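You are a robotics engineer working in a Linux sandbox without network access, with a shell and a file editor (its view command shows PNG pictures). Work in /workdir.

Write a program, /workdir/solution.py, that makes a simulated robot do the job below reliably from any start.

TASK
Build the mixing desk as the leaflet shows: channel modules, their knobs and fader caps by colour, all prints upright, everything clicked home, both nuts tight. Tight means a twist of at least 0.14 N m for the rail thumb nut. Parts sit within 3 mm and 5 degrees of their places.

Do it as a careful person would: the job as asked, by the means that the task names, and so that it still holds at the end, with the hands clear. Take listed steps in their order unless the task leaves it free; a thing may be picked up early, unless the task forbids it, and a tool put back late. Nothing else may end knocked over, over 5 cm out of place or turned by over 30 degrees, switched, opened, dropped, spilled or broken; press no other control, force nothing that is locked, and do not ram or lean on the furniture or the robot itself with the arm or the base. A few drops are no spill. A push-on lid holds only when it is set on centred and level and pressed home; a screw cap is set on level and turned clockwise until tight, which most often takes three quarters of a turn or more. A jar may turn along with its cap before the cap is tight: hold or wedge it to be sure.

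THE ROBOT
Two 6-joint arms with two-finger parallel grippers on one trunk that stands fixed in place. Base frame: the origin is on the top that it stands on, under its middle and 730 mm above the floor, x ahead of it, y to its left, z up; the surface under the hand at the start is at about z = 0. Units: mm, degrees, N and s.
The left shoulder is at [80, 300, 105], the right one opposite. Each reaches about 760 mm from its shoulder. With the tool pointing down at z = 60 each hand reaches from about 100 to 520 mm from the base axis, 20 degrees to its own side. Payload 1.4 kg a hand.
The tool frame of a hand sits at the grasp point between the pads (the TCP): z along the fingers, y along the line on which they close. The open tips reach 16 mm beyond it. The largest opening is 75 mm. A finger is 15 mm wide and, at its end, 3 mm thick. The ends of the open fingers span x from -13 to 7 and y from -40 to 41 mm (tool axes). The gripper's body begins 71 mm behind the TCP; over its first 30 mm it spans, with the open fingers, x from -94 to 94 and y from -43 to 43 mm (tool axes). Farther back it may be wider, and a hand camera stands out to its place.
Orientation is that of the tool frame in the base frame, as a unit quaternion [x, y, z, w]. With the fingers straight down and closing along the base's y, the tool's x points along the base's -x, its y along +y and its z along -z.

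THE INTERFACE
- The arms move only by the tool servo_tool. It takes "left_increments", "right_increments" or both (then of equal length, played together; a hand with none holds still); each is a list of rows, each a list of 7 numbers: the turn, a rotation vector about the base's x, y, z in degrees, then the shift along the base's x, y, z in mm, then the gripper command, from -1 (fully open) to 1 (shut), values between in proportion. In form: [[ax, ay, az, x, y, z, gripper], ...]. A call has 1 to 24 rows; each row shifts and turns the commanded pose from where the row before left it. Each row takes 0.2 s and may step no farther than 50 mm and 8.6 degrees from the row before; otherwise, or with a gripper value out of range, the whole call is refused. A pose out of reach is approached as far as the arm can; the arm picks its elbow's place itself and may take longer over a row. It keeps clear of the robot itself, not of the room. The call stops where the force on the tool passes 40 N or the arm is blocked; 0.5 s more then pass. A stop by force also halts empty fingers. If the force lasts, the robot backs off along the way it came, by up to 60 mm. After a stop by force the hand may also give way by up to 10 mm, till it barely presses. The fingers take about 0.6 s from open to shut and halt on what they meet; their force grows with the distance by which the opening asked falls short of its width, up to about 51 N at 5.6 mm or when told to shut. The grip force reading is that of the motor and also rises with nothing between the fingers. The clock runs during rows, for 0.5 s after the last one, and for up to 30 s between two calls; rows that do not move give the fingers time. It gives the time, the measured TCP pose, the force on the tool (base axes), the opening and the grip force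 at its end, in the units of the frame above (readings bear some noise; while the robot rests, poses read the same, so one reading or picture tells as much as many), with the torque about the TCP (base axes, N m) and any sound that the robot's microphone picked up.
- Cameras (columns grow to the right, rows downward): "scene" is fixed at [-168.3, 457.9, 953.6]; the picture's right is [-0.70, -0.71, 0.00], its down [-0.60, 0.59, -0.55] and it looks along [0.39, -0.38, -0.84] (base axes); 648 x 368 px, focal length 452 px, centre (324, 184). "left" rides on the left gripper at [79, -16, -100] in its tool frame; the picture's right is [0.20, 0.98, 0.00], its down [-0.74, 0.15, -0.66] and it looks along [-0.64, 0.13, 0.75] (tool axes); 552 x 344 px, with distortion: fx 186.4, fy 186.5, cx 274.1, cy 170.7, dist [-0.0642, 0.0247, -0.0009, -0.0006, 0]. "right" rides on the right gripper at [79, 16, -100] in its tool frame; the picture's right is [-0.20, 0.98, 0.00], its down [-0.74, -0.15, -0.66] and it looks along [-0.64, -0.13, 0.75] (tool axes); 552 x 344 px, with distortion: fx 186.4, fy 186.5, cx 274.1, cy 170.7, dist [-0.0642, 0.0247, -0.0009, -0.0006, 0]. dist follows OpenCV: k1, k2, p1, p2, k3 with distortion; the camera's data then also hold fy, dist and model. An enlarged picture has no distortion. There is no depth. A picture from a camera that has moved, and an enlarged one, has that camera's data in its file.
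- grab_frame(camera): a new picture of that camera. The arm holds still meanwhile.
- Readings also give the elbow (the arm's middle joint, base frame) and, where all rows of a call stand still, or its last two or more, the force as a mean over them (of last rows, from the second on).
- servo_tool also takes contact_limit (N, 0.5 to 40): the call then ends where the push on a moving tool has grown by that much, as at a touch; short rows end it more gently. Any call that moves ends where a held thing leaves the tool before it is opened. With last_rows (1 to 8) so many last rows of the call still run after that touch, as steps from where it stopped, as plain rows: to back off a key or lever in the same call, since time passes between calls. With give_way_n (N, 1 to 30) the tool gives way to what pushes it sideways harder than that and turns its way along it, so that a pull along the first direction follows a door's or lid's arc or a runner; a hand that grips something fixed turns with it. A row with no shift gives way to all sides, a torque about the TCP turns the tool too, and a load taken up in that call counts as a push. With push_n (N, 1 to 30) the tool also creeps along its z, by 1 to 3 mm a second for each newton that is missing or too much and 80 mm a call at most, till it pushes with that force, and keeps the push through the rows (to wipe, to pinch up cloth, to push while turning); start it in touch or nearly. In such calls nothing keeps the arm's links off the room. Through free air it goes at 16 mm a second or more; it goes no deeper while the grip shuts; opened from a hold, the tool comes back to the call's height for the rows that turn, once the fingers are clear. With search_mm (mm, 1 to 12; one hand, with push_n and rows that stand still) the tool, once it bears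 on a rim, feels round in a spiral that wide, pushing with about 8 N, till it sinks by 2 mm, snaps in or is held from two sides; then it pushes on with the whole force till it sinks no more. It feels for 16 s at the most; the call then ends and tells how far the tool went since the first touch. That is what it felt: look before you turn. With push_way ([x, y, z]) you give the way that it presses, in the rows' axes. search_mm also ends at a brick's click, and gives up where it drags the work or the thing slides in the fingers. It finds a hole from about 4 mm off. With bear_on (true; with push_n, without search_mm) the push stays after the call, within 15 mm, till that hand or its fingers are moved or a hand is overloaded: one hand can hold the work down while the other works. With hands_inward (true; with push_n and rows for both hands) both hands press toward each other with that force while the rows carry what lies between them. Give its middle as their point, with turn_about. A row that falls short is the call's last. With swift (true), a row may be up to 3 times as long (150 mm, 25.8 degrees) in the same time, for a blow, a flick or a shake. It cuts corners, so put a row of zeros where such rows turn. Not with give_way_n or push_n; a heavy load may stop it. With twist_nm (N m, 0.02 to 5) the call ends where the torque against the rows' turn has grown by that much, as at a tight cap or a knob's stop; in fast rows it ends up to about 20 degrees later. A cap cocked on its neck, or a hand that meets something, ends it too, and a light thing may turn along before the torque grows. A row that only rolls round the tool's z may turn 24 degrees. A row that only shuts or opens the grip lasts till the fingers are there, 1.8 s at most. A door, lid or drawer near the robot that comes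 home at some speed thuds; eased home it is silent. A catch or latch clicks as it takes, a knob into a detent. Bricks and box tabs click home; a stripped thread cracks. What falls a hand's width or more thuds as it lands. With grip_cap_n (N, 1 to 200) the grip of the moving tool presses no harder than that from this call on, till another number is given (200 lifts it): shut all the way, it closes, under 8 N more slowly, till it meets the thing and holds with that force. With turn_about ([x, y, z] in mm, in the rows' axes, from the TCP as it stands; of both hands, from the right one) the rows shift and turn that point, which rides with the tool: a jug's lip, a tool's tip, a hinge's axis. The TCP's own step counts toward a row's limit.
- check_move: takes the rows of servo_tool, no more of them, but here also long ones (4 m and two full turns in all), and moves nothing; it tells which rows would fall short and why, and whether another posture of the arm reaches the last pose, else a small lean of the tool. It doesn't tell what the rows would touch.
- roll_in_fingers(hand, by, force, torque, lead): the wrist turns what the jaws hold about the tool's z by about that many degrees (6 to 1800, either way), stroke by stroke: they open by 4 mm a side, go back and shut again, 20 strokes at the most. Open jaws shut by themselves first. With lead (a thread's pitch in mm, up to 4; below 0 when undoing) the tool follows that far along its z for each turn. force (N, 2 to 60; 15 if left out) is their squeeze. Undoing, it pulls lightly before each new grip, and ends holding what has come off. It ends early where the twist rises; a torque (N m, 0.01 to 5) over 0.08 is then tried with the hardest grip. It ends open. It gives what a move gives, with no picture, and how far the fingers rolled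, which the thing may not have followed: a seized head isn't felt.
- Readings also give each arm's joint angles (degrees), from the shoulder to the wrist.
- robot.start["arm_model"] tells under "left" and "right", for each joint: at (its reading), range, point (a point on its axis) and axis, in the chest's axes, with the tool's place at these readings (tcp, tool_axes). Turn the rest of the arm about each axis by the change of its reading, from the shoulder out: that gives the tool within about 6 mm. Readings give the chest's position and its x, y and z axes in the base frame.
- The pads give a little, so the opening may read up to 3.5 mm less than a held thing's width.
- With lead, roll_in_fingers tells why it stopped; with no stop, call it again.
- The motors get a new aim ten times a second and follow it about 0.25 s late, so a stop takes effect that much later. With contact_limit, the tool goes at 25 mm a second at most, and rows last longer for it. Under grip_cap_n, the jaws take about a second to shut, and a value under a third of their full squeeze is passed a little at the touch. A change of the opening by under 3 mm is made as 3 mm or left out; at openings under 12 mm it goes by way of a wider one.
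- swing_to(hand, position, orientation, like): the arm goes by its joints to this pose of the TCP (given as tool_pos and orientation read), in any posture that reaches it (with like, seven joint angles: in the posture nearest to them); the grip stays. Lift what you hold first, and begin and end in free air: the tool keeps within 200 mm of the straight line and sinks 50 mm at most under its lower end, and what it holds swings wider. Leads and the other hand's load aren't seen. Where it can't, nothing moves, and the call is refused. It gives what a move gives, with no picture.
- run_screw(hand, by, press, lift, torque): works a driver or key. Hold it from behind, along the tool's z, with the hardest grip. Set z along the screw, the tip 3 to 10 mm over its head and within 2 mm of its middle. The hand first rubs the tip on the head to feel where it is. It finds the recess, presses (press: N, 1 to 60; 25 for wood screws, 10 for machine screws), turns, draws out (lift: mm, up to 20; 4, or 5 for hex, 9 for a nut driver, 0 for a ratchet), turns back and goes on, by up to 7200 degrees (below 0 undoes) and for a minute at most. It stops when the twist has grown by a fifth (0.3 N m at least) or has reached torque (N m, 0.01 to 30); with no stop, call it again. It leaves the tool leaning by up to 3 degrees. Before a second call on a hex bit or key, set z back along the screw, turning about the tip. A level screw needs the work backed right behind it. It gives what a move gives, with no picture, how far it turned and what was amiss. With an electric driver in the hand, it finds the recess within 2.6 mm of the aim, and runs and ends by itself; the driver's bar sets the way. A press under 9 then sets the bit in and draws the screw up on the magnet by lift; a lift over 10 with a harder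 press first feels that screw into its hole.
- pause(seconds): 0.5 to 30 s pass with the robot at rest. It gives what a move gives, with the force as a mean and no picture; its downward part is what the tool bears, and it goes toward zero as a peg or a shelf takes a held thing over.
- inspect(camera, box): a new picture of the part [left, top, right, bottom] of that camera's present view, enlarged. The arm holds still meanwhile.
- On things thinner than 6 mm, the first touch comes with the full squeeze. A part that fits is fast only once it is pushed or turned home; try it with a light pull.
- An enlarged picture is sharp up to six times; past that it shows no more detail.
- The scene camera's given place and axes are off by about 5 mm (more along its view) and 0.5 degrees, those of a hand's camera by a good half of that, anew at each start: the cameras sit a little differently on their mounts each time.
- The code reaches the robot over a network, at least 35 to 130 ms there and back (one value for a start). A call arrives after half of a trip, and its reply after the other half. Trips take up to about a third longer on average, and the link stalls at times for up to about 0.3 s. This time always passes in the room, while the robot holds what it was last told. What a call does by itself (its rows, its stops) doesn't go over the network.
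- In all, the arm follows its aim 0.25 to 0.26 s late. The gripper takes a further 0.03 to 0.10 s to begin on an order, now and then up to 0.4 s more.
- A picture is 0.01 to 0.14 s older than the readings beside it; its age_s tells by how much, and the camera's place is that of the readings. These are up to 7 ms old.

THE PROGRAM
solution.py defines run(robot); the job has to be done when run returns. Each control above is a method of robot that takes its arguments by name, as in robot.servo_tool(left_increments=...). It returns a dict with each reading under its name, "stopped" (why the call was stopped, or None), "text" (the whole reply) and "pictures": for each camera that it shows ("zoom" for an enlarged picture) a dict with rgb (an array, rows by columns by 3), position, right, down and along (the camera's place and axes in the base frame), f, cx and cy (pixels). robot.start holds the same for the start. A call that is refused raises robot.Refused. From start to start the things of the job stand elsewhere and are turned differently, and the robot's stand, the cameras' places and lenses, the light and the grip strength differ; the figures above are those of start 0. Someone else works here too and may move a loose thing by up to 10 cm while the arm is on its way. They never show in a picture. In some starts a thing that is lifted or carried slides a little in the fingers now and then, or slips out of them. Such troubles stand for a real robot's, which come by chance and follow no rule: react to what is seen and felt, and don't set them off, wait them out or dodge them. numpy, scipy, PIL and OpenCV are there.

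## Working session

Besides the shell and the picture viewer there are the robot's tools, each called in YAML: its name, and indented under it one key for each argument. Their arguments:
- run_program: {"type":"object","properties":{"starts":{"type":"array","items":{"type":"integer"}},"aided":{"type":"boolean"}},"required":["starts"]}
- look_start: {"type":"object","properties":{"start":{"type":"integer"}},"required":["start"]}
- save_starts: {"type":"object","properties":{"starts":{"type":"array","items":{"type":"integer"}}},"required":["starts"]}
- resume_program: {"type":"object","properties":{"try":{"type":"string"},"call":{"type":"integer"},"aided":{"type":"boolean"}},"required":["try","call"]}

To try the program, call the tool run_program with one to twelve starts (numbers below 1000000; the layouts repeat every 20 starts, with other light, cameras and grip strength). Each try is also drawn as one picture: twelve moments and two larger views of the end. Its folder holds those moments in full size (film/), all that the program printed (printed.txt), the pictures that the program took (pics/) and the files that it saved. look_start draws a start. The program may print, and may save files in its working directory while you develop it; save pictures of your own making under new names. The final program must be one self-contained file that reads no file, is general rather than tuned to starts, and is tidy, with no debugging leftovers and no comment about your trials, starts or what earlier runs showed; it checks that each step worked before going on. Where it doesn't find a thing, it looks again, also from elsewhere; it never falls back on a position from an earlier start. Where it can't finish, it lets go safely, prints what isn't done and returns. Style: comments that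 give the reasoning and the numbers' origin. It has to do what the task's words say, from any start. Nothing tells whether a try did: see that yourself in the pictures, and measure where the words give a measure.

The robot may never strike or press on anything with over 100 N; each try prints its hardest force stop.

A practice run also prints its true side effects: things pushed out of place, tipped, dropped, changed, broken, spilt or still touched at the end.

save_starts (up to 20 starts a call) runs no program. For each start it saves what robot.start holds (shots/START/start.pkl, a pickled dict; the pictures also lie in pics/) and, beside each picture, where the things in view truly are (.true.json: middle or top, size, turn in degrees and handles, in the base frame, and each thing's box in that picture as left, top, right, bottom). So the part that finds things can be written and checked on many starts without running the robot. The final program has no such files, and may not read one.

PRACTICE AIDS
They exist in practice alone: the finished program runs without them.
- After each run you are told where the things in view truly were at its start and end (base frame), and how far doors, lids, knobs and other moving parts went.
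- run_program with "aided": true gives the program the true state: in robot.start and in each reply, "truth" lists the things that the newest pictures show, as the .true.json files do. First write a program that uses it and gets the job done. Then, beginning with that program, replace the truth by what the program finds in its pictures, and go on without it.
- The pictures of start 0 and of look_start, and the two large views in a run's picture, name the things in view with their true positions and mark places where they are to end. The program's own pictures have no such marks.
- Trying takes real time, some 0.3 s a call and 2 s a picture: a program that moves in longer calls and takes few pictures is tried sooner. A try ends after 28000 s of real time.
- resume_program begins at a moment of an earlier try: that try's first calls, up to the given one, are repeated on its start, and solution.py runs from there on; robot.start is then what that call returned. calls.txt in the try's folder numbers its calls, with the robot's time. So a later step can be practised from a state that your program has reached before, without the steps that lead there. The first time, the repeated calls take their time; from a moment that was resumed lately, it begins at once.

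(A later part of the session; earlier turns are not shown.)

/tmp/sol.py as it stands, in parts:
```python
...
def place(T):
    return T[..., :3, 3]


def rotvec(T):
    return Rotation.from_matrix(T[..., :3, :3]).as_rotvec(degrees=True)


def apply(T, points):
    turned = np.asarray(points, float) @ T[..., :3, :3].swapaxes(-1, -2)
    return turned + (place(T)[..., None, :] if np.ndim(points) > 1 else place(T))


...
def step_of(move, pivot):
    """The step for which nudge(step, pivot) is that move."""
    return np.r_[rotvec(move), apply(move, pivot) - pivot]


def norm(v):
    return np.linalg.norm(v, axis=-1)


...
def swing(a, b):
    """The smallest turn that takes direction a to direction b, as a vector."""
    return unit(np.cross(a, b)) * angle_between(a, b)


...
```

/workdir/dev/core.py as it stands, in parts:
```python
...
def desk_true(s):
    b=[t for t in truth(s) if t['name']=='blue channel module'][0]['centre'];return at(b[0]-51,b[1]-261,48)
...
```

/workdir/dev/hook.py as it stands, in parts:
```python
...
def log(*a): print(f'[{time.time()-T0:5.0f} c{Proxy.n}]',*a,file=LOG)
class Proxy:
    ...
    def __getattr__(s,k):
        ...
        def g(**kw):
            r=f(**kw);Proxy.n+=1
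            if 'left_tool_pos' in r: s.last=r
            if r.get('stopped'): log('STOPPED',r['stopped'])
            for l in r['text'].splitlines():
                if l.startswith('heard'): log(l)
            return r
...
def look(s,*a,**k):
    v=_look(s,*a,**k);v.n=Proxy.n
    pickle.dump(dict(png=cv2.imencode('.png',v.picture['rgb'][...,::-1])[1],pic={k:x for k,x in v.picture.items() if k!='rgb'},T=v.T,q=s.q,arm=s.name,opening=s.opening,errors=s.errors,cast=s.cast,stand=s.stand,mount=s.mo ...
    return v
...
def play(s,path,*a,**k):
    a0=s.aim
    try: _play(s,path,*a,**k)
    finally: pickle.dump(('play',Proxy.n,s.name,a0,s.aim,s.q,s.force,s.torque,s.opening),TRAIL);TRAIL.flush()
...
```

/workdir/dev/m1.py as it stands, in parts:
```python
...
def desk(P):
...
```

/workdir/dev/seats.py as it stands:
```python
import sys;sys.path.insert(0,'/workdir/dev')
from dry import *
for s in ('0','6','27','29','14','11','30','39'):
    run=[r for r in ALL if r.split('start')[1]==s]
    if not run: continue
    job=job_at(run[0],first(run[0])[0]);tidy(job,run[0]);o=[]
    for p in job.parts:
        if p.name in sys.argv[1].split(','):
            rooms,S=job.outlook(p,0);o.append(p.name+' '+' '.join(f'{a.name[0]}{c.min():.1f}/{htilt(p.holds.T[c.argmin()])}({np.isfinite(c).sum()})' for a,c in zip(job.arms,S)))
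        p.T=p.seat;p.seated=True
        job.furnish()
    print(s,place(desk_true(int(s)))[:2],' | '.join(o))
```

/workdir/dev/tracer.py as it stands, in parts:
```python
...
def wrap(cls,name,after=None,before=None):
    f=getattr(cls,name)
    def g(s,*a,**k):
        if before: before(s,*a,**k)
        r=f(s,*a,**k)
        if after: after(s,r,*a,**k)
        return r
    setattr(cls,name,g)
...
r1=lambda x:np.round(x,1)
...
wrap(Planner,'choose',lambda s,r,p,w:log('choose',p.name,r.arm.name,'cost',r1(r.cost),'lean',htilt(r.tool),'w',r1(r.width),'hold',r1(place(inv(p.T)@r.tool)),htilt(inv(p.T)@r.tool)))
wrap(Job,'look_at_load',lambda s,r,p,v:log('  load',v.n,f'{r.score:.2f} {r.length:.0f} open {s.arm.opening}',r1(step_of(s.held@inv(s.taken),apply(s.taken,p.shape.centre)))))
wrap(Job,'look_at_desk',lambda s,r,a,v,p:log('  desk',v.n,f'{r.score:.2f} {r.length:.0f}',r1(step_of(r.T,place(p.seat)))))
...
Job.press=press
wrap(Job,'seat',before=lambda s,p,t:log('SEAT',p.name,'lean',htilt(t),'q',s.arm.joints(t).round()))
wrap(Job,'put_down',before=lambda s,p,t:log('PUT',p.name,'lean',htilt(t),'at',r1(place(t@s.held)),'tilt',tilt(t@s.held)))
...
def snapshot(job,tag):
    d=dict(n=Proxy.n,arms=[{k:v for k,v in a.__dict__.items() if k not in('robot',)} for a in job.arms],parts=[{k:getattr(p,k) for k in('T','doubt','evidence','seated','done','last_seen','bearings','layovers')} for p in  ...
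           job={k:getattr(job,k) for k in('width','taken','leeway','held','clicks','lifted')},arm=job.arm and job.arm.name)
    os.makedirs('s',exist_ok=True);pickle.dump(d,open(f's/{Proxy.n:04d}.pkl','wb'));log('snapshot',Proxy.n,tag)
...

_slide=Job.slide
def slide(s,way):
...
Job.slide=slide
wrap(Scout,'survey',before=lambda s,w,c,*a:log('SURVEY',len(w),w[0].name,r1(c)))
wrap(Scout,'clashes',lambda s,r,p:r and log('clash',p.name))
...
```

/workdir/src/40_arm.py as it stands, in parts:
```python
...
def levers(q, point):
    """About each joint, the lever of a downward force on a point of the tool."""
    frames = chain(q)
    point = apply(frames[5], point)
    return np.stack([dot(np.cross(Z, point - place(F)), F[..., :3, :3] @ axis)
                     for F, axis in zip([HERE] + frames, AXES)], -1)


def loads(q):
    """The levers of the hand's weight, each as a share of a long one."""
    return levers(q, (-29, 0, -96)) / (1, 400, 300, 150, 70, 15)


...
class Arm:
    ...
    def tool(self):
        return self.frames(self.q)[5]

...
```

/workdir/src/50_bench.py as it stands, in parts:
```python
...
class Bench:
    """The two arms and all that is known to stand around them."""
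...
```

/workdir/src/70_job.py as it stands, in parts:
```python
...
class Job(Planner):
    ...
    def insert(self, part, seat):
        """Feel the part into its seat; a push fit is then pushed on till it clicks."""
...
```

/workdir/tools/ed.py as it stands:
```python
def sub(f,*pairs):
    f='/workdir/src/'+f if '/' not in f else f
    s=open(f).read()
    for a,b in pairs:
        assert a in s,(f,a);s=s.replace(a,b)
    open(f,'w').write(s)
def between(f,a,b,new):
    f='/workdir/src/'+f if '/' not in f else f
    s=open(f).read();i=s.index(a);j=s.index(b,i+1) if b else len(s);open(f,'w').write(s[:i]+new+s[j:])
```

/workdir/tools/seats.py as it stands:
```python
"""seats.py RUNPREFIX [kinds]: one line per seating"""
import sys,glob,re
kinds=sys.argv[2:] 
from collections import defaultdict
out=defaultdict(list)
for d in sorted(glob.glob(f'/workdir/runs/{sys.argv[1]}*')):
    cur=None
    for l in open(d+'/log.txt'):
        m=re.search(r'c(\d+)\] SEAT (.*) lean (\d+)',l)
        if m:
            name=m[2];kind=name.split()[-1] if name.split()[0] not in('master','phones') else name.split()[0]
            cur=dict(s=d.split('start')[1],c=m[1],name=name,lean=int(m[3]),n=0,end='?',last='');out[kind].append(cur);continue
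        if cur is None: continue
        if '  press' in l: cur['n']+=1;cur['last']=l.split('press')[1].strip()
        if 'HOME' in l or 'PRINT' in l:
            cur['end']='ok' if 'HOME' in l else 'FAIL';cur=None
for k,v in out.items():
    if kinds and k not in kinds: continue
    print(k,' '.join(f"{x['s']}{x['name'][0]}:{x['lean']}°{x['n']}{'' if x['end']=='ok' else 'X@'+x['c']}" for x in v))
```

```bash
cd /workdir; cat > /tmp/e3.py <<'E'
from ed import *
T='/workdir/dev/tracer.py'
between(T,"wrap(Job,'look_at_load'","wrap(Job,'seat'",'''def _fl(s,r,p,v):
    c=apply(s.held,p.shape.centre);s._v=v
    log('  load',v.n,f'f{v.focal[0]:.0f} {r[0].score:.2f} {r[0].length:.0f}',r1(step_of(r[0].T@inv(s.held),c)),f'| {r[1].score:.2f} {r[1].length:.0f}',r1(step_of(r[1].T@inv(s.held),c)) if r[1].score>r[0].score+.05 else '',s.arm.opening)
    pickle.dump(('load',v.n,p.name,s.held,s.doubt,s.arm.tool),LOADS);LOADS.flush()
LOADS=open('loads.pkl','ab')
wrap(Job,'fit_load',_fl)
_lal=Job.look_at_load
def lal(s,p):
    h=s.held;_lal(s,p);st=step_of(s.held@inv(h),apply(h,p.shape.centre))
    if norm(st[3:])>2.5 or norm(st[:3])>6: log('  SLID',p.name,r1(st),'up',r1(s.arm.tool[2,:3]))
Job.look_at_load=lal
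wrap(Job,'look_at_desk',lambda s,r,a,v,p:log('  desk',v.n,f'{r.score:.2f} {r.length:.0f}',r1(step_of(r.T,place(p.seat)))))
TRUE={'battery':'plug-in battery pack','meter':'level meter module','phones knob':'headphone level knob','aerial':'stub aerial','rail':'module clamp rail'}
def true_name(p): return TRUE.get(p.name) or p.name.replace(' knob',' channel knob').replace(' module',' channel module')
START=int(os.getcwd().split('start')[-1]) if 'start' in os.getcwd() else 0
def _loc(s,T,p):
    tr=[t for t in getattr(s._v,'truth',None) or [] if t['name']==true_name(p)];err=''
    if tr:
        mid=(p.shape.corners.min(0)+p.shape.corners.max(0))/2
        err='err '+str(r1(apply(T,mid)-apply(inv(desk_true(START)),tr[0]['centre'])))+f" t{tr[0]['tilt']}"
    log('  at',r1(place(T)-place(p.seat)),'tilt',r1(swing(Z,T[:3,2])[:2]),'yaw %.1f'%((rotvec(T@inv(p.seat))[2]+90)%180-90) if len(p.feet)>1 else '','F',s.arm.force.round(),err)
wrap(Job,'locate',_loc)
def rows(name):
    f=getattr(Job,name)
    def g(s,*a,**k):
        rows=[];arm=s.arm;play=arm.play;t0=place(arm.tool)
        def p(*a,**k): play(*a,**k);rows.append(f'{(place(arm.tool)-t0)[2]:.1f}:{arm.force[2]:.0f}')
        arm.play=p
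        try: f(s,*a,**k)
        finally:
            del arm.play
            if rows: log('  '+name,s.clicked,*rows,'side',r1(place(arm.tool)-t0)[:2],'F',arm.force[:2].round())
    setattr(Job,name,g)
for name in ('touch','press','draw_out'): rows(name)
_cd=Bench.check_desk
def cd(s):
    d=s.desk;_cd(s);log('CHECK desk',r1(step_of(s.desk@inv(d),place(d))))
Bench.check_desk=cd
''')
between(T,"_slide=Job.slide","wrap(Scout,'survey'","")
sub(T,("('width','taken','leeway','held','clicks','lifted')","('width','doubt','held','clicks','lifted','desk')"),("'bearings','layovers')","'bearings','layovers','seat')"))
H='/workdir/dev/hook.py'
sub(H,("            if 'left_tool_pos' in r: s.last=r\n","            if 'left_tool_pos' in r: s.last=r\n            Proxy.truth=r.get('truth')\n"),("    n=0\n","    n=0;truth=None\n"),
("v.n=Proxy.n\n","v.n=Proxy.n;v.truth=Proxy.truth\n"),("dict(png=","dict(truth=v.truth,png="))
sub('/workdir/tools/seats.py',("if '  press' in l:","if '  touch' in l:"),("cur['last']=l.split('press')[1].strip()","cur['last']=l"))
E
PYTHONPATH=tools python /tmp/e3.py; cat dev/whole.py; cat solution.py; cd /tmp && mkdir -p t_start0 && cd t_start0 && python -c "
import sys;sys.path.insert(0,'/workdir/dev')
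from tracer import *
print(loads(np.array([0,20,90,70,0,0.])), levers(np.array([0,20,90,70,20,0.]),TIP*Z))"
```

```text
import sys;sys.path.insert(0,'/workdir/dev')
from tracer import *
def run(robot): trial(robot)
import sys;sys.path.insert(0,'/workdir/dev')
from tracer import *
def run(robot): trial(robot)
[ 0.    0.82  0.79 -0.1   0.    0.  ] [  0.   297.04 206.75 -44.   -62.35  15.05]
```

run_program:
  starts: [60,62,63,64,65,67,69,70,72,75,76,79]
  aided: true

```text
start 60: the program ran to its end; ended at 1519 s after 1039 calls; force stops 0; side effects: none; picture: runs/027_start60/film.png
truly, at the start (base frame, mm): module clamp rail middle [138.0, -37.0, 10.0], turned -60.0 degrees; red channel module middle [429.0, 346.0, 34.0], turned -90.0 degrees; red channel knob middle [289.0, -183.0, 19.0], turned 35.0 degrees; green channel module middle [429.0, 407.0, 34.0], turned -90.0 degrees; yellow channel module middle [429.0, 224.0, 34.0], turned -90.0 degrees; green channel knob middle [198.0, -160.0, 9.0], turned -89.0 degrees; green fader cap middle [275.0, 325.0, 18.0], turned 24.0 degrees; yellow fader cap middle [293.0, 407.0, 18.0], turned -95.0 degrees; blue channel module middle [429.0, 285.0, 34.0], turned -90.0 degrees; blue channel knob middle [234.0, -235.0, 19.0], turned 102.0 degrees; blue fader cap middle [317.0, 365.0, 18.0], turned 115.0 degrees; yellow channel knob middle [244.0, -344.0, 9.0], turned -7.0 degrees; rail thumb nut middle [408.0, -210.0, 18.0], turned 174.0 degrees; rail thumb nut middle [433.0, -258.0, 18.0], turned -13.0 degrees; level meter module middle [483.0, -183.0, 29.0], turned -90.0 degrees; plug-in battery pack middle [464.0, -342.0, 24.0], turned 83.0 degrees
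truly, at the end (base frame, mm): module clamp rail middle [415.0, 60.0, 66.0], turned -90.0 degrees; red channel module middle [353.0, 137.0, 59.0], turned -90.0 degrees; red channel knob middle [376.0, 137.0, 78.0], turned -77.0 degrees; red fader cap middle [314.0, 137.0, 77.0], turned -90.0 degrees; green channel module middle [353.0, 33.0, 59.0], turned -90.0 degrees; yellow channel module middle [353.0, 85.0, 59.0], turned -90.0 degrees; green channel knob middle [376.0, 33.0, 78.0], turned 46.0 degrees; green fader cap middle [314.0, 33.0, 77.0], turned 90.0 degrees; yellow fader cap middle [314.0, 85.0, 77.0], turned -90.0 degrees; blue channel module middle [354.0, -19.0, 59.0], turned -90.0 degrees; blue channel knob middle [377.0, -19.0, 78.0], turned -9.0 degrees; blue fader cap middle [315.0, -19.0, 77.0], turned 91.0 degrees; yellow channel knob middle [376.0, 85.0, 78.0], turned 121.0 degrees; rail thumb nut middle [416.0, 111.0, 83.0], turned 29.0 degrees; rail thumb nut middle [416.0, 7.0, 83.0], turned -30.0 degrees; level meter module middle [450.0, -80.0, 54.0], turned -90.0 degrees
left nut: it is no longer where it was
green knob: the right arm cannot reach
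The desk is built.

start 62: the program ran to its end; ended at 1425 s after 1028 calls; force stops 0; side effects: none; picture: runs/027_start62/film.png
truly, at the start (base frame, mm): module clamp rail middle [139.0, -117.0, 10.0], turned 104.0 degrees; red channel module middle [429.0, 246.0, 34.0], turned -90.0 degrees; red channel knob middle [195.0, -301.0, 9.0], turned 89.0 degrees; red fader cap middle [231.0, 37.0, 18.0], turned 164.0 degrees; green channel module middle [429.0, 307.0, 34.0], turned -90.0 degrees; yellow channel module middle [429.0, 124.0, 34.0], turned -90.0 degrees; green channel knob middle [233.0, -232.0, 19.0], turned 2.0 degrees; green fader cap middle [187.0, 160.0, 8.0], turned -177.0 degrees; yellow fader cap middle [267.0, 354.0, 8.0], turned 171.0 degrees; blue channel module middle [429.0, 185.0, 34.0], turned -90.0 degrees; blue fader cap middle [248.0, 208.0, 18.0], turned 47.0 degrees; rail thumb nut middle [403.0, -275.0, 18.0], turned -90.0 degrees; rail thumb nut middle [430.0, -328.0, 18.0], turned 130.0 degrees; level meter module middle [483.0, -283.0, 29.0], turned -90.0 degrees; plug-in battery pack middle [380.0, -340.0, 29.0], turned 89.0 degrees; stub aerial middle [403.0, -395.0, 59.0], turned -90.0 degrees
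truly, at the end (base frame, mm): module clamp rail middle [417.0, -40.0, 66.0], turned 90.0 degrees; red channel module middle [354.0, 37.0, 59.0], turned -90.0 degrees; red channel knob middle [377.0, 37.0, 78.0], turned -27.0 degrees; red fader cap middle [315.0, 37.0, 77.0], turned -90.0 degrees; green channel module middle [354.0, -67.0, 59.0], turned -90.0 degrees; yellow channel module middle [355.0, -15.0, 59.0], turned -90.0 degrees; green channel knob middle [377.0, -67.0, 78.0], turned 26.0 degrees; green fader cap middle [315.0, -67.0, 77.0], turned 90.0 degrees; yellow fader cap middle [316.0, -15.0, 77.0], turned 88.0 degrees; blue channel module middle [354.0, -119.0, 59.0], turned -90.0 degrees; blue channel knob middle [377.0, -119.0, 78.0], turned 41.0 degrees; blue fader cap middle [315.0, -119.0, 77.0], turned -91.0 degrees; yellow channel knob middle [378.0, -15.0, 78.0], turned -47.0 degrees; rail thumb nut middle [416.0, 11.0, 83.0], turned 72.0 degrees; rail thumb nut middle [416.0, -93.0, 83.0], turned -6.0 degrees; level meter module middle [451.0, -180.0, 55.0], turned -90.0 degrees
The desk is built.

start 63: the program ran to its end; ended at 2345 s after 1470 calls; force stops 3, the hardest at 44 N; side effects: none; picture: runs/027_start63/film.png
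truly, at the start (base frame, mm): module clamp rail middle [139.0, -91.0, 10.0], turned -69.0 degrees; red channel module middle [429.0, 246.0, 34.0], turned -90.0 degrees; red channel knob middle [273.0, -313.0, 19.0], turned -90.0 degrees; red fader cap middle [271.0, 114.0, 18.0], turned -17.0 degrees; green channel module middle [406.0, 335.0, 26.0], turned 90.0 degrees; yellow channel module middle [429.0, 124.0, 34.0], turned -90.0 degrees; green fader cap middle [316.0, 174.0, 18.0], turned 153.0 degrees; yellow fader cap middle [293.0, 307.0, 18.0], turned -95.0 degrees; blue channel module middle [429.0, 185.0, 34.0], turned -90.0 degrees; blue channel knob middle [189.0, -354.0, 9.0], turned 90.0 degrees; blue fader cap middle [233.0, 289.0, 18.0], turned -107.0 degrees; yellow channel knob middle [213.0, -411.0, 19.0], turned 47.0 degrees; rail thumb nut middle [403.0, -275.0, 18.0], turned -90.0 degrees; rail thumb nut middle [403.0, -335.0, 18.0], turned -90.0 degrees; level meter module middle [483.0, -283.0, 29.0], turned -90.0 degrees; plug-in battery pack middle [468.0, -354.0, 30.0], turned -156.0 degrees
truly, at the end (base frame, mm): module clamp rail middle [249.0, -583.0, 10.0], turned -150.0 degrees; red channel module middle [429.0, 246.0, 34.0], turned -90.0 degrees; red channel knob middle [273.0, -313.0, 19.0], turned -90.0 degrees; red fader cap middle [271.0, 114.0, 18.0], turned -17.0 degrees; green channel module middle [406.0, 336.0, 26.0], turned 90.0 degrees; yellow channel module middle [429.0, 124.0, 34.0], turned -90.0 degrees; green channel knob middle [233.0, -263.0, 19.0], turned -116.0 degrees; green fader cap middle [316.0, 174.0, 18.0], turned 153.0 degrees; yellow fader cap middle [293.0, 307.0, 18.0], turned -95.0 degrees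; blue channel module middle [429.0, 185.0, 34.0], turned -90.0 degrees; blue channel knob middle [189.0, -354.0, 9.0], turned 90.0 degrees; blue fader cap middle [233.0, 289.0, 18.0], turned -107.0 degrees; yellow channel knob middle [213.0, -411.0, 19.0], turned 47.0 degrees; rail thumb nut middle [403.0, -275.0, 18.0], turned -90.0 degrees; rail thumb nut middle [403.0, -335.0, 18.0], turned -90.0 degrees; level meter module middle [358.0, -476.0, 15.0], turned -26.0 degrees
red module: it is no longer where it was
red module: it is no longer where it was
red module: it is no longer where it was
red module: it is no longer where it was
red module: it is no longer where it was
SKIP red module
yellow module: no hand can get at it
yellow module: no hand can get at it
yellow module: no hand can get at it
yellow module: it is not to be found
yellow module: it is no longer where it was
SKIP yellow module
green module: it is no longer where it was
green module: it is no longer where it was
green module: it is no longer where it was
green module: the left arm was stopped: stopped in row 2 (left hand): the force on the tool passed its limit a
green module: the left arm was stopped: stopped in row 5 (left hand): the force on the tool passed its limit a
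SKIP green module
blue module: no hand can get at it
blue module: no hand can get at it
blue module: it is no longer where it was
blue module: it is no longer where it was
blue module: it is no longer where it was
SKIP blue module
rail: the desk is not where it was
rail: no hand can get at it
rail: the desk is not where it was
rail: the desk is not where it was
rail: the desk is not where it was
SKIP rail
battery: the desk is not where it was
battery: the right arm was stopped: stopped in row 2 (right hand): the force on the tool passed its limit at 4
battery: the desk is not where it was
battery: the desk is not where it was
battery: the desk is not where it was
SKIP battery
meter: the desk is not where it was
meter: the desk is not where it was
meter: the desk is not where it was
meter: the desk is not where it was
meter: the desk is not where it was
SKIP meter
master knob: the desk is not where it was
master knob: it is not to be seen between the fingers
TIME CAP

start 64: the program ran to its end; ended at 1850 s after 1288 calls; force stops 0; side effects: none; picture: runs/027_start64/film.png
truly, at the start (base frame, mm): module clamp rail middle [171.0, 12.0, 9.0], turned 77.0 degrees; red channel module middle [429.0, 346.0, 34.0], turned -90.0 degrees; red channel knob middle [248.0, -195.0, 19.0], turned 155.0 degrees; red fader cap middle [193.0, 178.0, 8.0], turned -108.0 degrees; green channel module middle [429.0, 407.0, 34.0], turned -90.0 degrees; yellow channel module middle [429.0, 224.0, 34.0], turned -90.0 degrees; green fader cap middle [219.0, 239.0, 18.0], turned 40.0 degrees; yellow fader cap middle [221.0, 407.0, 18.0], turned 133.0 degrees; blue channel module middle [429.0, 285.0, 34.0], turned -90.0 degrees; blue channel knob middle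 [197.0, -248.0, 9.0], turned -170.0 degrees; blue fader cap middle [219.0, 365.0, 18.0], turned -142.0 degrees; yellow channel knob middle [207.0, -339.0, 9.0], turned 155.0 degrees; rail thumb nut middle [403.0, -175.0, 18.0], turned -90.0 degrees; rail thumb nut middle [438.0, -238.0, 18.0], turned -120.0 degrees; level meter module middle [483.0, -183.0, 29.0], turned -90.0 degrees; plug-in battery pack middle [538.0, -264.0, 29.0], turned 98.0 degrees
truly, at the end (base frame, mm): module clamp rail middle [416.0, 60.0, 66.0], turned -90.0 degrees; red channel module middle [354.0, 137.0, 59.0], turned -90.0 degrees; red channel knob middle [377.0, 137.0, 78.0], turned 73.0 degrees; red fader cap middle [315.0, 137.0, 77.0], turned -89.0 degrees; green channel module middle [354.0, 33.0, 59.0], turned -90.0 degrees; yellow channel module middle [354.0, 85.0, 59.0], turned -90.0 degrees; green channel knob middle [377.0, 33.0, 78.0], turned 104.0 degrees; green fader cap middle [315.0, 33.0, 77.0], turned -90.0 degrees; yellow fader cap middle [315.0, 85.0, 77.0], turned 90.0 degrees; blue channel module middle [355.0, -19.0, 59.0], turned -90.0 degrees; blue channel knob middle [378.0, -19.0, 78.0], turned 121.0 degrees; blue fader cap middle [316.0, -19.0, 77.0], turned -90.0 degrees; yellow channel knob middle [377.0, 85.0, 78.0], turned -150.0 degrees; rail thumb nut middle [416.0, 111.0, 83.0], turned 87.0 degrees; rail thumb nut middle [416.0, 7.0, 83.0], turned 70.0 degrees; level meter module middle [450.0, -80.0, 54.0], turned -90.0 degrees
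battery: it is not between the fingers as it should be
battery: it is not to be seen between the fingers
aerial: the left arm was stopped: stopped in row 2 (left hand): the arm was blocked; the commanded pose is now
TIME CAP

start 65: the program ran to its end; ended at 1615 s after 1233 calls; force stops 0; side effects: none; picture: runs/027_start65/film.png
truly, at the start (base frame, mm): module clamp rail middle [169.0, 7.0, 16.0], turned 58.0 degrees; red channel module middle [429.0, 346.0, 34.0], turned -90.0 degrees; red channel knob middle [266.0, -191.0, 19.0], turned -59.0 degrees; red fader cap middle [210.0, 202.0, 18.0], turned 55.0 degrees; green channel module middle [429.0, 407.0, 34.0], turned -90.0 degrees; yellow channel module middle [429.0, 224.0, 34.0], turned -90.0 degrees; green channel knob middle [196.0, -113.0, 9.0], turned 46.0 degrees; green fader cap middle [215.0, 300.0, 18.0], turned -166.0 degrees; yellow fader cap middle [199.0, 419.0, 14.0], turned -127.0 degrees; blue channel module middle [429.0, 285.0, 34.0], turned -90.0 degrees; blue channel knob middle [295.0, -260.0, 19.0], turned 99.0 degrees; blue fader cap middle [185.0, 360.0, 8.0], turned 45.0 degrees; yellow channel knob middle [295.0, -303.0, 19.0], turned 83.0 degrees; rail thumb nut middle [416.0, -157.0, 18.0], turned -133.0 degrees; rail thumb nut middle [383.0, -250.0, 18.0], turned 156.0 degrees; level meter module middle [483.0, -183.0, 29.0], turned -90.0 degrees
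truly, at the end (base frame, mm): module clamp rail middle [416.0, 60.0, 66.0], turned 90.0 degrees; red channel module middle [353.0, 137.0, 59.0], turned -90.0 degrees; red channel knob middle [377.0, 137.0, 78.0], turned -163.0 degrees; red fader cap middle [315.0, 137.0, 77.0], turned -90.0 degrees; green channel module middle [353.0, 33.0, 59.0], turned -90.0 degrees; yellow channel module middle [355.0, 85.0, 59.0], turned -90.0 degrees; green channel knob middle [377.0, 33.0, 78.0], turned -54.0 degrees; green fader cap middle [315.0, 33.0, 77.0], turned 90.0 degrees; yellow fader cap middle [316.0, 85.0, 77.0], turned 89.0 degrees; blue channel module middle [354.0, -19.0, 59.0], turned -90.0 degrees; blue channel knob middle [377.0, -19.0, 78.0], turned -41.0 degrees; blue fader cap middle [315.0, -19.0, 77.0], turned -90.0 degrees; yellow channel knob middle [378.0, 85.0, 78.0], turned -17.0 degrees; rail thumb nut middle [416.0, 111.0, 83.0], turned 29.0 degrees; rail thumb nut middle [416.0, 7.0, 83.0], turned 57.0 degrees; level meter module middle [450.0, -80.0, 55.0], turned -90.0 degrees
battery: it does not go in
aerial: the desk is not where it was
The desk is built.

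start 67: the program ran to its end; ended at 1463 s after 994 calls; force stops 0; side effects: none; picture: runs/027_start67/film.png
truly, at the start (base frame, mm): module clamp rail middle [129.0, 89.0, 17.0], turned -122.0 degrees; red channel module middle [379.0, 396.0, 34.0], turned -90.0 degrees; red channel knob middle [161.0, -160.0, 19.0], turned 45.0 degrees; red fader cap middle [148.0, 211.0, 14.0], turned -75.0 degrees; green channel module middle [379.0, 457.0, 34.0], turned -90.0 degrees; yellow channel module middle [379.0, 274.0, 34.0], turned -90.0 degrees; green channel knob middle [142.0, -71.0, 9.0], turned -89.0 degrees; yellow fader cap middle [244.0, 488.0, 14.0], turned -26.0 degrees; blue channel module middle [379.0, 335.0, 34.0], turned -90.0 degrees; blue channel knob middle [215.0, -178.0, 19.0], turned -142.0 degrees; blue fader cap middle [213.0, 404.0, 18.0], turned 34.0 degrees; yellow channel knob middle [165.0, -257.0, 19.0], turned -20.0 degrees; rail thumb nut middle [395.0, -122.0, 18.0], turned 128.0 degrees; rail thumb nut middle [388.0, -164.0, 18.0], turned 160.0 degrees; level meter module middle [477.0, -148.0, 25.0], turned 173.0 degrees; plug-in battery pack middle [500.0, -264.0, 29.0], turned -127.0 degrees
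truly, at the end (base frame, mm): module clamp rail middle [366.0, 110.0, 66.0], turned -90.0 degrees; red channel module middle [304.0, 187.0, 59.0], turned -90.0 degrees; red channel knob middle [327.0, 187.0, 78.0], turned -123.0 degrees; red fader cap middle [265.0, 187.0, 77.0], turned 90.0 degrees; green channel module middle [304.0, 83.0, 59.0], turned -90.0 degrees; yellow channel module middle [304.0, 135.0, 59.0], turned -90.0 degrees; green channel knob middle [327.0, 83.0, 78.0], turned 1.0 degrees; green fader cap middle [265.0, 83.0, 77.0], turned 91.0 degrees; yellow fader cap middle [265.0, 135.0, 77.0], turned -91.0 degrees; blue channel module middle [304.0, 31.0, 59.0], turned -90.0 degrees; blue channel knob middle [327.0, 31.0, 78.0], turned -114.0 degrees; blue fader cap middle [265.0, 31.0, 77.0], turned 90.0 degrees; yellow channel knob middle [327.0, 135.0, 78.0], turned -130.0 degrees; rail thumb nut middle [366.0, 161.0, 83.0], turned -112.0 degrees; rail thumb nut middle [366.0, 57.0, 83.0], turned -30.0 degrees; level meter module middle [400.0, -30.0, 54.0], turned -90.0 degrees
red module: the left arm was stopped: stopped in row 4 (left hand): the held thing left the tool; the commande
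green knob: the left arm was stopped: stopped in row 22 (left hand): the held thing left the tool; the command
red fader cap: the left arm cannot reach
aerial: the left arm cannot reach
The desk is built.

start 69: the program ran to its end; ended at 1770 s after 1313 calls; force stops 1, the hardest at 46 N; side effects: none; picture: runs/027_start69/film.png
truly, at the start (base frame, mm): module clamp rail middle [193.0, 60.0, 10.0], turned -87.0 degrees; red channel module middle [429.0, 446.0, 34.0], turned -90.0 degrees; red channel knob middle [193.0, -121.0, 9.0], turned 94.0 degrees; red fader cap middle [322.0, 308.0, 18.0], turned 113.0 degrees; green channel module middle [407.0, 544.0, 25.0], turned 90.0 degrees; yellow channel module middle [429.0, 324.0, 34.0], turned -90.0 degrees; green channel knob middle [260.0, -51.0, 19.0], turned -67.0 degrees; green fader cap middle [308.0, 394.0, 18.0], turned -21.0 degrees; blue channel module middle [429.0, 385.0, 34.0], turned -90.0 degrees; blue channel knob middle [228.0, -149.0, 19.0], turned 101.0 degrees; blue fader cap middle [229.0, 415.0, 18.0], turned 38.0 degrees; yellow channel knob middle [239.0, -198.0, 19.0], turned -88.0 degrees; rail thumb nut middle [403.0, -75.0, 18.0], turned -90.0 degrees; rail thumb nut middle [380.0, -115.0, 18.0], turned -83.0 degrees; level meter module middle [483.0, -83.0, 29.0], turned -90.0 degrees; plug-in battery pack middle [558.0, -136.0, 29.0], turned 130.0 degrees
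truly, at the end (base frame, mm): module clamp rail middle [415.0, 160.0, 66.0], turned 90.0 degrees; red channel module middle [354.0, 237.0, 59.0], turned -90.0 degrees; red channel knob middle [377.0, 237.0, 78.0], turned -43.0 degrees; red fader cap middle [315.0, 237.0, 77.0], turned 90.0 degrees; green channel module middle [354.0, 133.0, 59.0], turned -90.0 degrees; yellow channel module middle [354.0, 185.0, 59.0], turned -90.0 degrees; green channel knob middle [377.0, 133.0, 78.0], turned 122.0 degrees; green fader cap middle [315.0, 133.0, 77.0], turned -92.0 degrees; yellow fader cap middle [316.0, 185.0, 77.0], turned -90.0 degrees; blue channel module middle [354.0, 81.0, 59.0], turned -90.0 degrees; blue channel knob middle [377.0, 81.0, 78.0], turned 110.0 degrees; blue fader cap middle [315.0, 81.0, 77.0], turned -90.0 degrees; yellow channel knob middle [378.0, 185.0, 78.0], turned 85.0 degrees; rail thumb nut middle [416.0, 211.0, 83.0], turned -34.0 degrees; rail thumb nut middle [416.0, 107.0, 83.0], turned 7.0 degrees; level meter module middle [400.0, -330.0, 15.0], turned 90.0 degrees
red module: it does not go in
meter: the desk is not where it was
meter: the desk is not where it was
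meter: the desk is not where it was
meter: the desk is not where it was
meter: the desk is not where it was
SKIP meter
master knob: the desk is not where it was
TIME CAP

start 70: the program ran to its end; ended at 1720 s after 1090 calls; force stops 0; side effects: none; picture: runs/027_start70/film.png
truly, at the start (base frame, mm): module clamp rail middle [152.0, -71.0, 10.0], turned -93.0 degrees; red channel module middle [429.0, 146.0, 34.0], turned -90.0 degrees; red channel knob middle [216.0, -436.0, 19.0], turned -135.0 degrees; red fader cap middle [261.0, 17.0, 18.0], turned 21.0 degrees; green channel module middle [416.0, 225.0, 32.0], turned -66.0 degrees; yellow channel module middle [429.0, 24.0, 34.0], turned -90.0 degrees; green channel knob middle [210.0, -388.0, 19.0], turned -79.0 degrees; green fader cap middle [227.0, 56.0, 18.0], turned -5.0 degrees; yellow fader cap middle [246.0, 198.0, 18.0], turned -165.0 degrees; blue channel module middle [429.0, 85.0, 34.0], turned -90.0 degrees; blue channel knob middle [273.0, -460.0, 19.0], turned -90.0 degrees; blue fader cap middle [200.0, 135.0, 15.0], turned -114.0 degrees; yellow channel knob middle [217.0, -520.0, 19.0], turned 133.0 degrees; rail thumb nut middle [400.0, -364.0, 18.0], turned -2.0 degrees; rail thumb nut middle [402.0, -422.0, 18.0], turned 32.0 degrees; level meter module middle [471.0, -384.0, 29.0], turned 52.0 degrees
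truly, at the end (base frame, mm): module clamp rail middle [415.0, -140.0, 66.0], turned 90.0 degrees; red channel module middle [354.0, -63.0, 59.0], turned -90.0 degrees; red channel knob middle [377.0, -63.0, 78.0], turned 168.0 degrees; red fader cap middle [315.0, -63.0, 77.0], turned 92.0 degrees; green channel module middle [355.0, -167.0, 59.0], turned -90.0 degrees; yellow channel module middle [355.0, -115.0, 59.0], turned -90.0 degrees; green channel knob middle [378.0, -167.0, 78.0], turned -157.0 degrees; green fader cap middle [316.0, -167.0, 77.0], turned -87.0 degrees; yellow fader cap middle [316.0, -115.0, 77.0], turned 90.0 degrees; blue channel module middle [354.0, -219.0, 59.0], turned -90.0 degrees; blue channel knob middle [377.0, -219.0, 78.0], turned -44.0 degrees; blue fader cap middle [199.0, 135.0, 14.0], turned -113.0 degrees; yellow channel knob middle [378.0, -115.0, 78.0], turned -155.0 degrees; rail thumb nut middle [416.0, -89.0, 83.0], turned -145.0 degrees; rail thumb nut middle [416.0, -193.0, 83.0], turned 71.0 degrees; level meter module middle [471.0, -384.0, 29.0], turned 52.0 degrees
green module: it does not go in
red fader cap: it does not go in
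yellow fader cap: the left arm was stopped: stopped in row 8 (left hand): the held thing left the tool; the co
TIME CAP

start 72: the program ran to its end; ended at 1450 s after 1052 calls; force stops 0; side effects: none; picture: runs/027_start72/film.png
truly, at the start (base frame, mm): module clamp rail middle [140.0, 55.0, 18.0], turned 117.0 degrees; red channel module middle [379.0, 396.0, 34.0], turned -90.0 degrees; red channel knob middle [249.0, -179.0, 19.0], turned 60.0 degrees; red fader cap middle [193.0, 209.0, 18.0], turned 174.0 degrees; green channel module middle [379.0, 457.0, 34.0], turned -90.0 degrees; yellow channel module middle [379.0, 274.0, 34.0], turned -90.0 degrees; green channel knob middle [182.0, -82.0, 19.0], turned 80.0 degrees; green fader cap middle [200.0, 357.0, 18.0], turned -102.0 degrees; blue channel module middle [379.0, 335.0, 34.0], turned -90.0 degrees; blue fader cap middle [175.0, 404.0, 18.0], turned 6.0 degrees; yellow channel knob middle [226.0, -293.0, 9.0], turned 161.0 degrees; rail thumb nut middle [389.0, -109.0, 18.0], turned 86.0 degrees; rail thumb nut middle [407.0, -192.0, 18.0], turned 155.0 degrees; level meter module middle [433.0, -133.0, 29.0], turned -90.0 degrees; plug-in battery pack middle [495.0, -252.0, 29.0], turned 121.0 degrees; stub aerial middle [353.0, -245.0, 59.0], turned -90.0 degrees
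truly, at the end (base frame, mm): module clamp rail middle [366.0, 110.0, 66.0], turned 90.0 degrees; red channel module middle [304.0, 187.0, 59.0], turned -90.0 degrees; red channel knob middle [327.0, 187.0, 78.0], turned 55.0 degrees; red fader cap middle [265.0, 187.0, 77.0], turned 90.0 degrees; green channel module middle [304.0, 83.0, 59.0], turned -90.0 degrees; yellow channel module middle [305.0, 135.0, 59.0], turned -90.0 degrees; green channel knob middle [327.0, 83.0, 78.0], turned -65.0 degrees; green fader cap middle [265.0, 83.0, 77.0], turned -90.0 degrees; yellow fader cap middle [266.0, 135.0, 77.0], turned 90.0 degrees; blue channel module middle [304.0, 31.0, 59.0], turned -90.0 degrees; blue channel knob middle [327.0, 31.0, 78.0], turned 9.0 degrees; blue fader cap middle [265.0, 31.0, 77.0], turned -90.0 degrees; yellow channel knob middle [328.0, 135.0, 78.0], turned 83.0 degrees; rail thumb nut middle [366.0, 161.0, 83.0], turned -45.0 degrees; rail thumb nut middle [366.0, 57.0, 83.0], turned -23.0 degrees; level meter module middle [400.0, -30.0, 54.0], turned -90.0 degrees
master knob: it is no longer where it was
aerial: the desk is not where it was
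The desk is built.

start 75: the program ran to its end; ended at 1723 s after 1222 calls; force stops 0; side effects: none; picture: runs/027_start75/film.png
truly, at the start (base frame, mm): module clamp rail middle [194.0, -40.0, 17.0], turned -105.0 degrees; red channel module middle [429.0, 246.0, 34.0], turned -90.0 degrees; red channel knob middle [237.0, -290.0, 19.0], turned 31.0 degrees; red fader cap middle [224.0, 85.0, 18.0], turned 64.0 degrees; green channel module middle [429.0, 307.0, 34.0], turned -90.0 degrees; yellow channel module middle [429.0, 124.0, 34.0], turned -90.0 degrees; green channel knob middle [273.0, -266.0, 19.0], turned -90.0 degrees; green fader cap middle [277.0, 185.0, 18.0], turned -152.0 degrees; yellow fader cap middle [262.0, 283.0, 18.0], turned -94.0 degrees; blue channel module middle [429.0, 185.0, 34.0], turned -90.0 degrees; blue channel knob middle [282.0, -354.0, 19.0], turned -88.0 degrees; blue fader cap middle [225.0, 232.0, 18.0], turned -4.0 degrees; yellow channel knob middle [283.0, -439.0, 9.0], turned 40.0 degrees; rail thumb nut middle [384.0, -294.0, 18.0], turned -144.0 degrees; rail thumb nut middle [428.0, -327.0, 18.0], turned 129.0 degrees; level meter module middle [483.0, -283.0, 29.0], turned -90.0 degrees
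truly, at the end (base frame, mm): module clamp rail middle [415.0, -40.0, 66.0], turned -90.0 degrees; red channel module middle [353.0, 37.0, 59.0], turned -90.0 degrees; red channel knob middle [377.0, 37.0, 78.0], turned -95.0 degrees; red fader cap middle [315.0, 37.0, 77.0], turned -90.0 degrees; green channel module middle [354.0, -67.0, 59.0], turned -90.0 degrees; yellow channel module middle [355.0, -15.0, 59.0], turned -90.0 degrees; green channel knob middle [377.0, -67.0, 78.0], turned 150.0 degrees; green fader cap middle [315.0, -67.0, 77.0], turned 90.0 degrees; yellow fader cap middle [316.0, -15.0, 77.0], turned -90.0 degrees; blue channel module middle [355.0, -119.0, 59.0], turned -90.0 degrees; blue channel knob middle [378.0, -119.0, 78.0], turned 139.0 degrees; blue fader cap middle [316.0, -119.0, 77.0], turned 89.0 degrees; yellow channel knob middle [378.0, -15.0, 78.0], turned -81.0 degrees; rail thumb nut middle [416.0, 12.0, 83.0], turned 106.0 degrees; rail thumb nut middle [416.0, -92.0, 83.0], turned -136.0 degrees; level meter module middle [450.0, -179.0, 54.0], turned -90.0 degrees
blue module: it is no longer where it was
right nut: it is not to be seen between the fingers
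SKIP battery
aerial: the desk is not where it was
The desk is built.

start 76: the program ran to its end; ended at 1718 s after 1171 calls; force stops 0; side effects: none; picture: runs/027_start76/film.png
truly, at the start (base frame, mm): module clamp rail middle [180.0, -123.0, 17.0], turned -131.0 degrees; red channel module middle [429.0, 246.0, 34.0], turned -90.0 degrees; red channel knob middle [195.0, -328.0, 9.0], turned -86.0 degrees; green channel module middle [429.0, 307.0, 34.0], turned -90.0 degrees; yellow channel module middle [429.0, 124.0, 34.0], turned -90.0 degrees; green channel knob middle [199.0, -266.0, 9.0], turned 20.0 degrees; green fader cap middle [199.0, 229.0, 14.0], turned -55.0 degrees; yellow fader cap middle [295.0, 287.0, 18.0], turned 4.0 degrees; blue channel module middle [429.0, 185.0, 34.0], turned -90.0 degrees; blue channel knob middle [273.0, -360.0, 19.0], turned -90.0 degrees; blue fader cap middle [293.0, 246.0, 18.0], turned -100.0 degrees; yellow channel knob middle [230.0, -416.0, 19.0], turned 82.0 degrees; rail thumb nut middle [370.0, -254.0, 18.0], turned 0.0 degrees; rail thumb nut middle [411.0, -359.0, 18.0], turned -135.0 degrees; level meter module middle [448.0, -282.0, 25.0], turned -135.0 degrees; plug-in battery pack middle [563.0, -466.0, 17.0], turned 43.0 degrees
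truly, at the end (base frame, mm): module clamp rail middle [415.0, -41.0, 66.0], turned -90.0 degrees; red channel module middle [354.0, 37.0, 59.0], turned -90.0 degrees; red channel knob middle [377.0, 37.0, 78.0], turned -172.0 degrees; red fader cap middle [315.0, 37.0, 77.0], turned -92.0 degrees; green channel module middle [354.0, -67.0, 59.0], turned -90.0 degrees; yellow channel module middle [355.0, -15.0, 59.0], turned -90.0 degrees; green channel knob middle [377.0, -67.0, 78.0], turned -172.0 degrees; green fader cap middle [315.0, -67.0, 77.0], turned -90.0 degrees; yellow fader cap middle [316.0, -15.0, 77.0], turned -93.0 degrees; blue channel module middle [354.0, -119.0, 59.0], turned -90.0 degrees; blue channel knob middle [377.0, -119.0, 78.0], turned 144.0 degrees; blue fader cap middle [315.0, -119.0, 77.0], turned 89.0 degrees; yellow channel knob middle [378.0, -15.0, 78.0], turned 138.0 degrees; rail thumb nut middle [416.0, 11.0, 83.0], turned 68.0 degrees; rail thumb nut middle [416.0, -93.0, 83.0], turned 106.0 degrees; level meter module middle [449.0, -180.0, 54.0], turned -90.0 degrees
red knob: the right arm was stopped: stopped in row 7 (right hand): the held thing left the tool; the commande
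green fader cap: the left arm was stopped: stopped in row 14 (left hand): the held thing left the tool; the co
aerial: it does not go in
aerial: the desk is not where it was
The desk is built.

start 79: the program ran to its end; ended at 1569 s after 1141 calls; force stops 0; side effects: none; picture: runs/027_start79/film.png
truly, at the start (base frame, mm): module clamp rail middle [113.0, -58.0, 10.0], turned 86.0 degrees; red channel module middle [379.0, 246.0, 34.0], turned -90.0 degrees; red channel knob middle [186.0, -309.0, 19.0], turned 67.0 degrees; red fader cap middle [243.0, 124.0, 18.0], turned -82.0 degrees; green channel module middle [379.0, 307.0, 34.0], turned -90.0 degrees; yellow channel module middle [379.0, 124.0, 34.0], turned -90.0 degrees; green fader cap middle [142.0, 166.0, 8.0], turned 30.0 degrees; yellow fader cap middle [223.0, 355.0, 8.0], turned -86.0 degrees; blue channel module middle [379.0, 185.0, 34.0], turned -90.0 degrees; blue channel knob middle [145.0, -349.0, 9.0], turned -77.0 degrees; yellow channel knob middle [253.0, -428.0, 19.0], turned -62.0 degrees; rail thumb nut middle [353.0, -275.0, 18.0], turned -90.0 degrees; rail thumb nut middle [379.0, -312.0, 18.0], turned 178.0 degrees; level meter module middle [433.0, -283.0, 29.0], turned -90.0 degrees; plug-in battery pack middle [474.0, -413.0, 26.0], turned -58.0 degrees; stub aerial middle [353.0, -395.0, 59.0], turned -90.0 degrees
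truly, at the end (base frame, mm): module clamp rail middle [366.0, -40.0, 66.0], turned 90.0 degrees; red channel module middle [304.0, 37.0, 59.0], turned -90.0 degrees; red channel knob middle [327.0, 37.0, 78.0], turned 129.0 degrees; red fader cap middle [265.0, 37.0, 77.0], turned -91.0 degrees; green channel module middle [304.0, -67.0, 59.0], turned -90.0 degrees; yellow channel module middle [305.0, -15.0, 59.0], turned -90.0 degrees; green channel knob middle [327.0, -67.0, 78.0], turned -133.0 degrees; green fader cap middle [265.0, -67.0, 77.0], turned 90.0 degrees; yellow fader cap middle [266.0, -15.0, 77.0], turned 88.0 degrees; blue channel module middle [305.0, -119.0, 59.0], turned -90.0 degrees; blue channel knob middle [328.0, -119.0, 78.0], turned 139.0 degrees; blue fader cap middle [266.0, -119.0, 77.0], turned 89.0 degrees; yellow channel knob middle [328.0, -15.0, 78.0], turned 21.0 degrees; rail thumb nut middle [366.0, 11.0, 83.0], turned 82.0 degrees; rail thumb nut middle [366.0, -93.0, 83.0], turned 73.0 degrees; level meter module middle [400.0, -180.0, 54.0], turned -90.0 degrees
blue module: it does not go in
green fader cap: the left arm was stopped: stopped in row 16 (left hand): the held thing left the tool; the co
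blue fader cap: no hand can get at it
blue fader cap: the left arm was stopped: stopped in row 9 (left hand): the held thing left the tool; the comm
blue fader cap: the left arm was stopped: stopped in row 13 (left hand): the held thing left the tool; the com
The desk is built.
```

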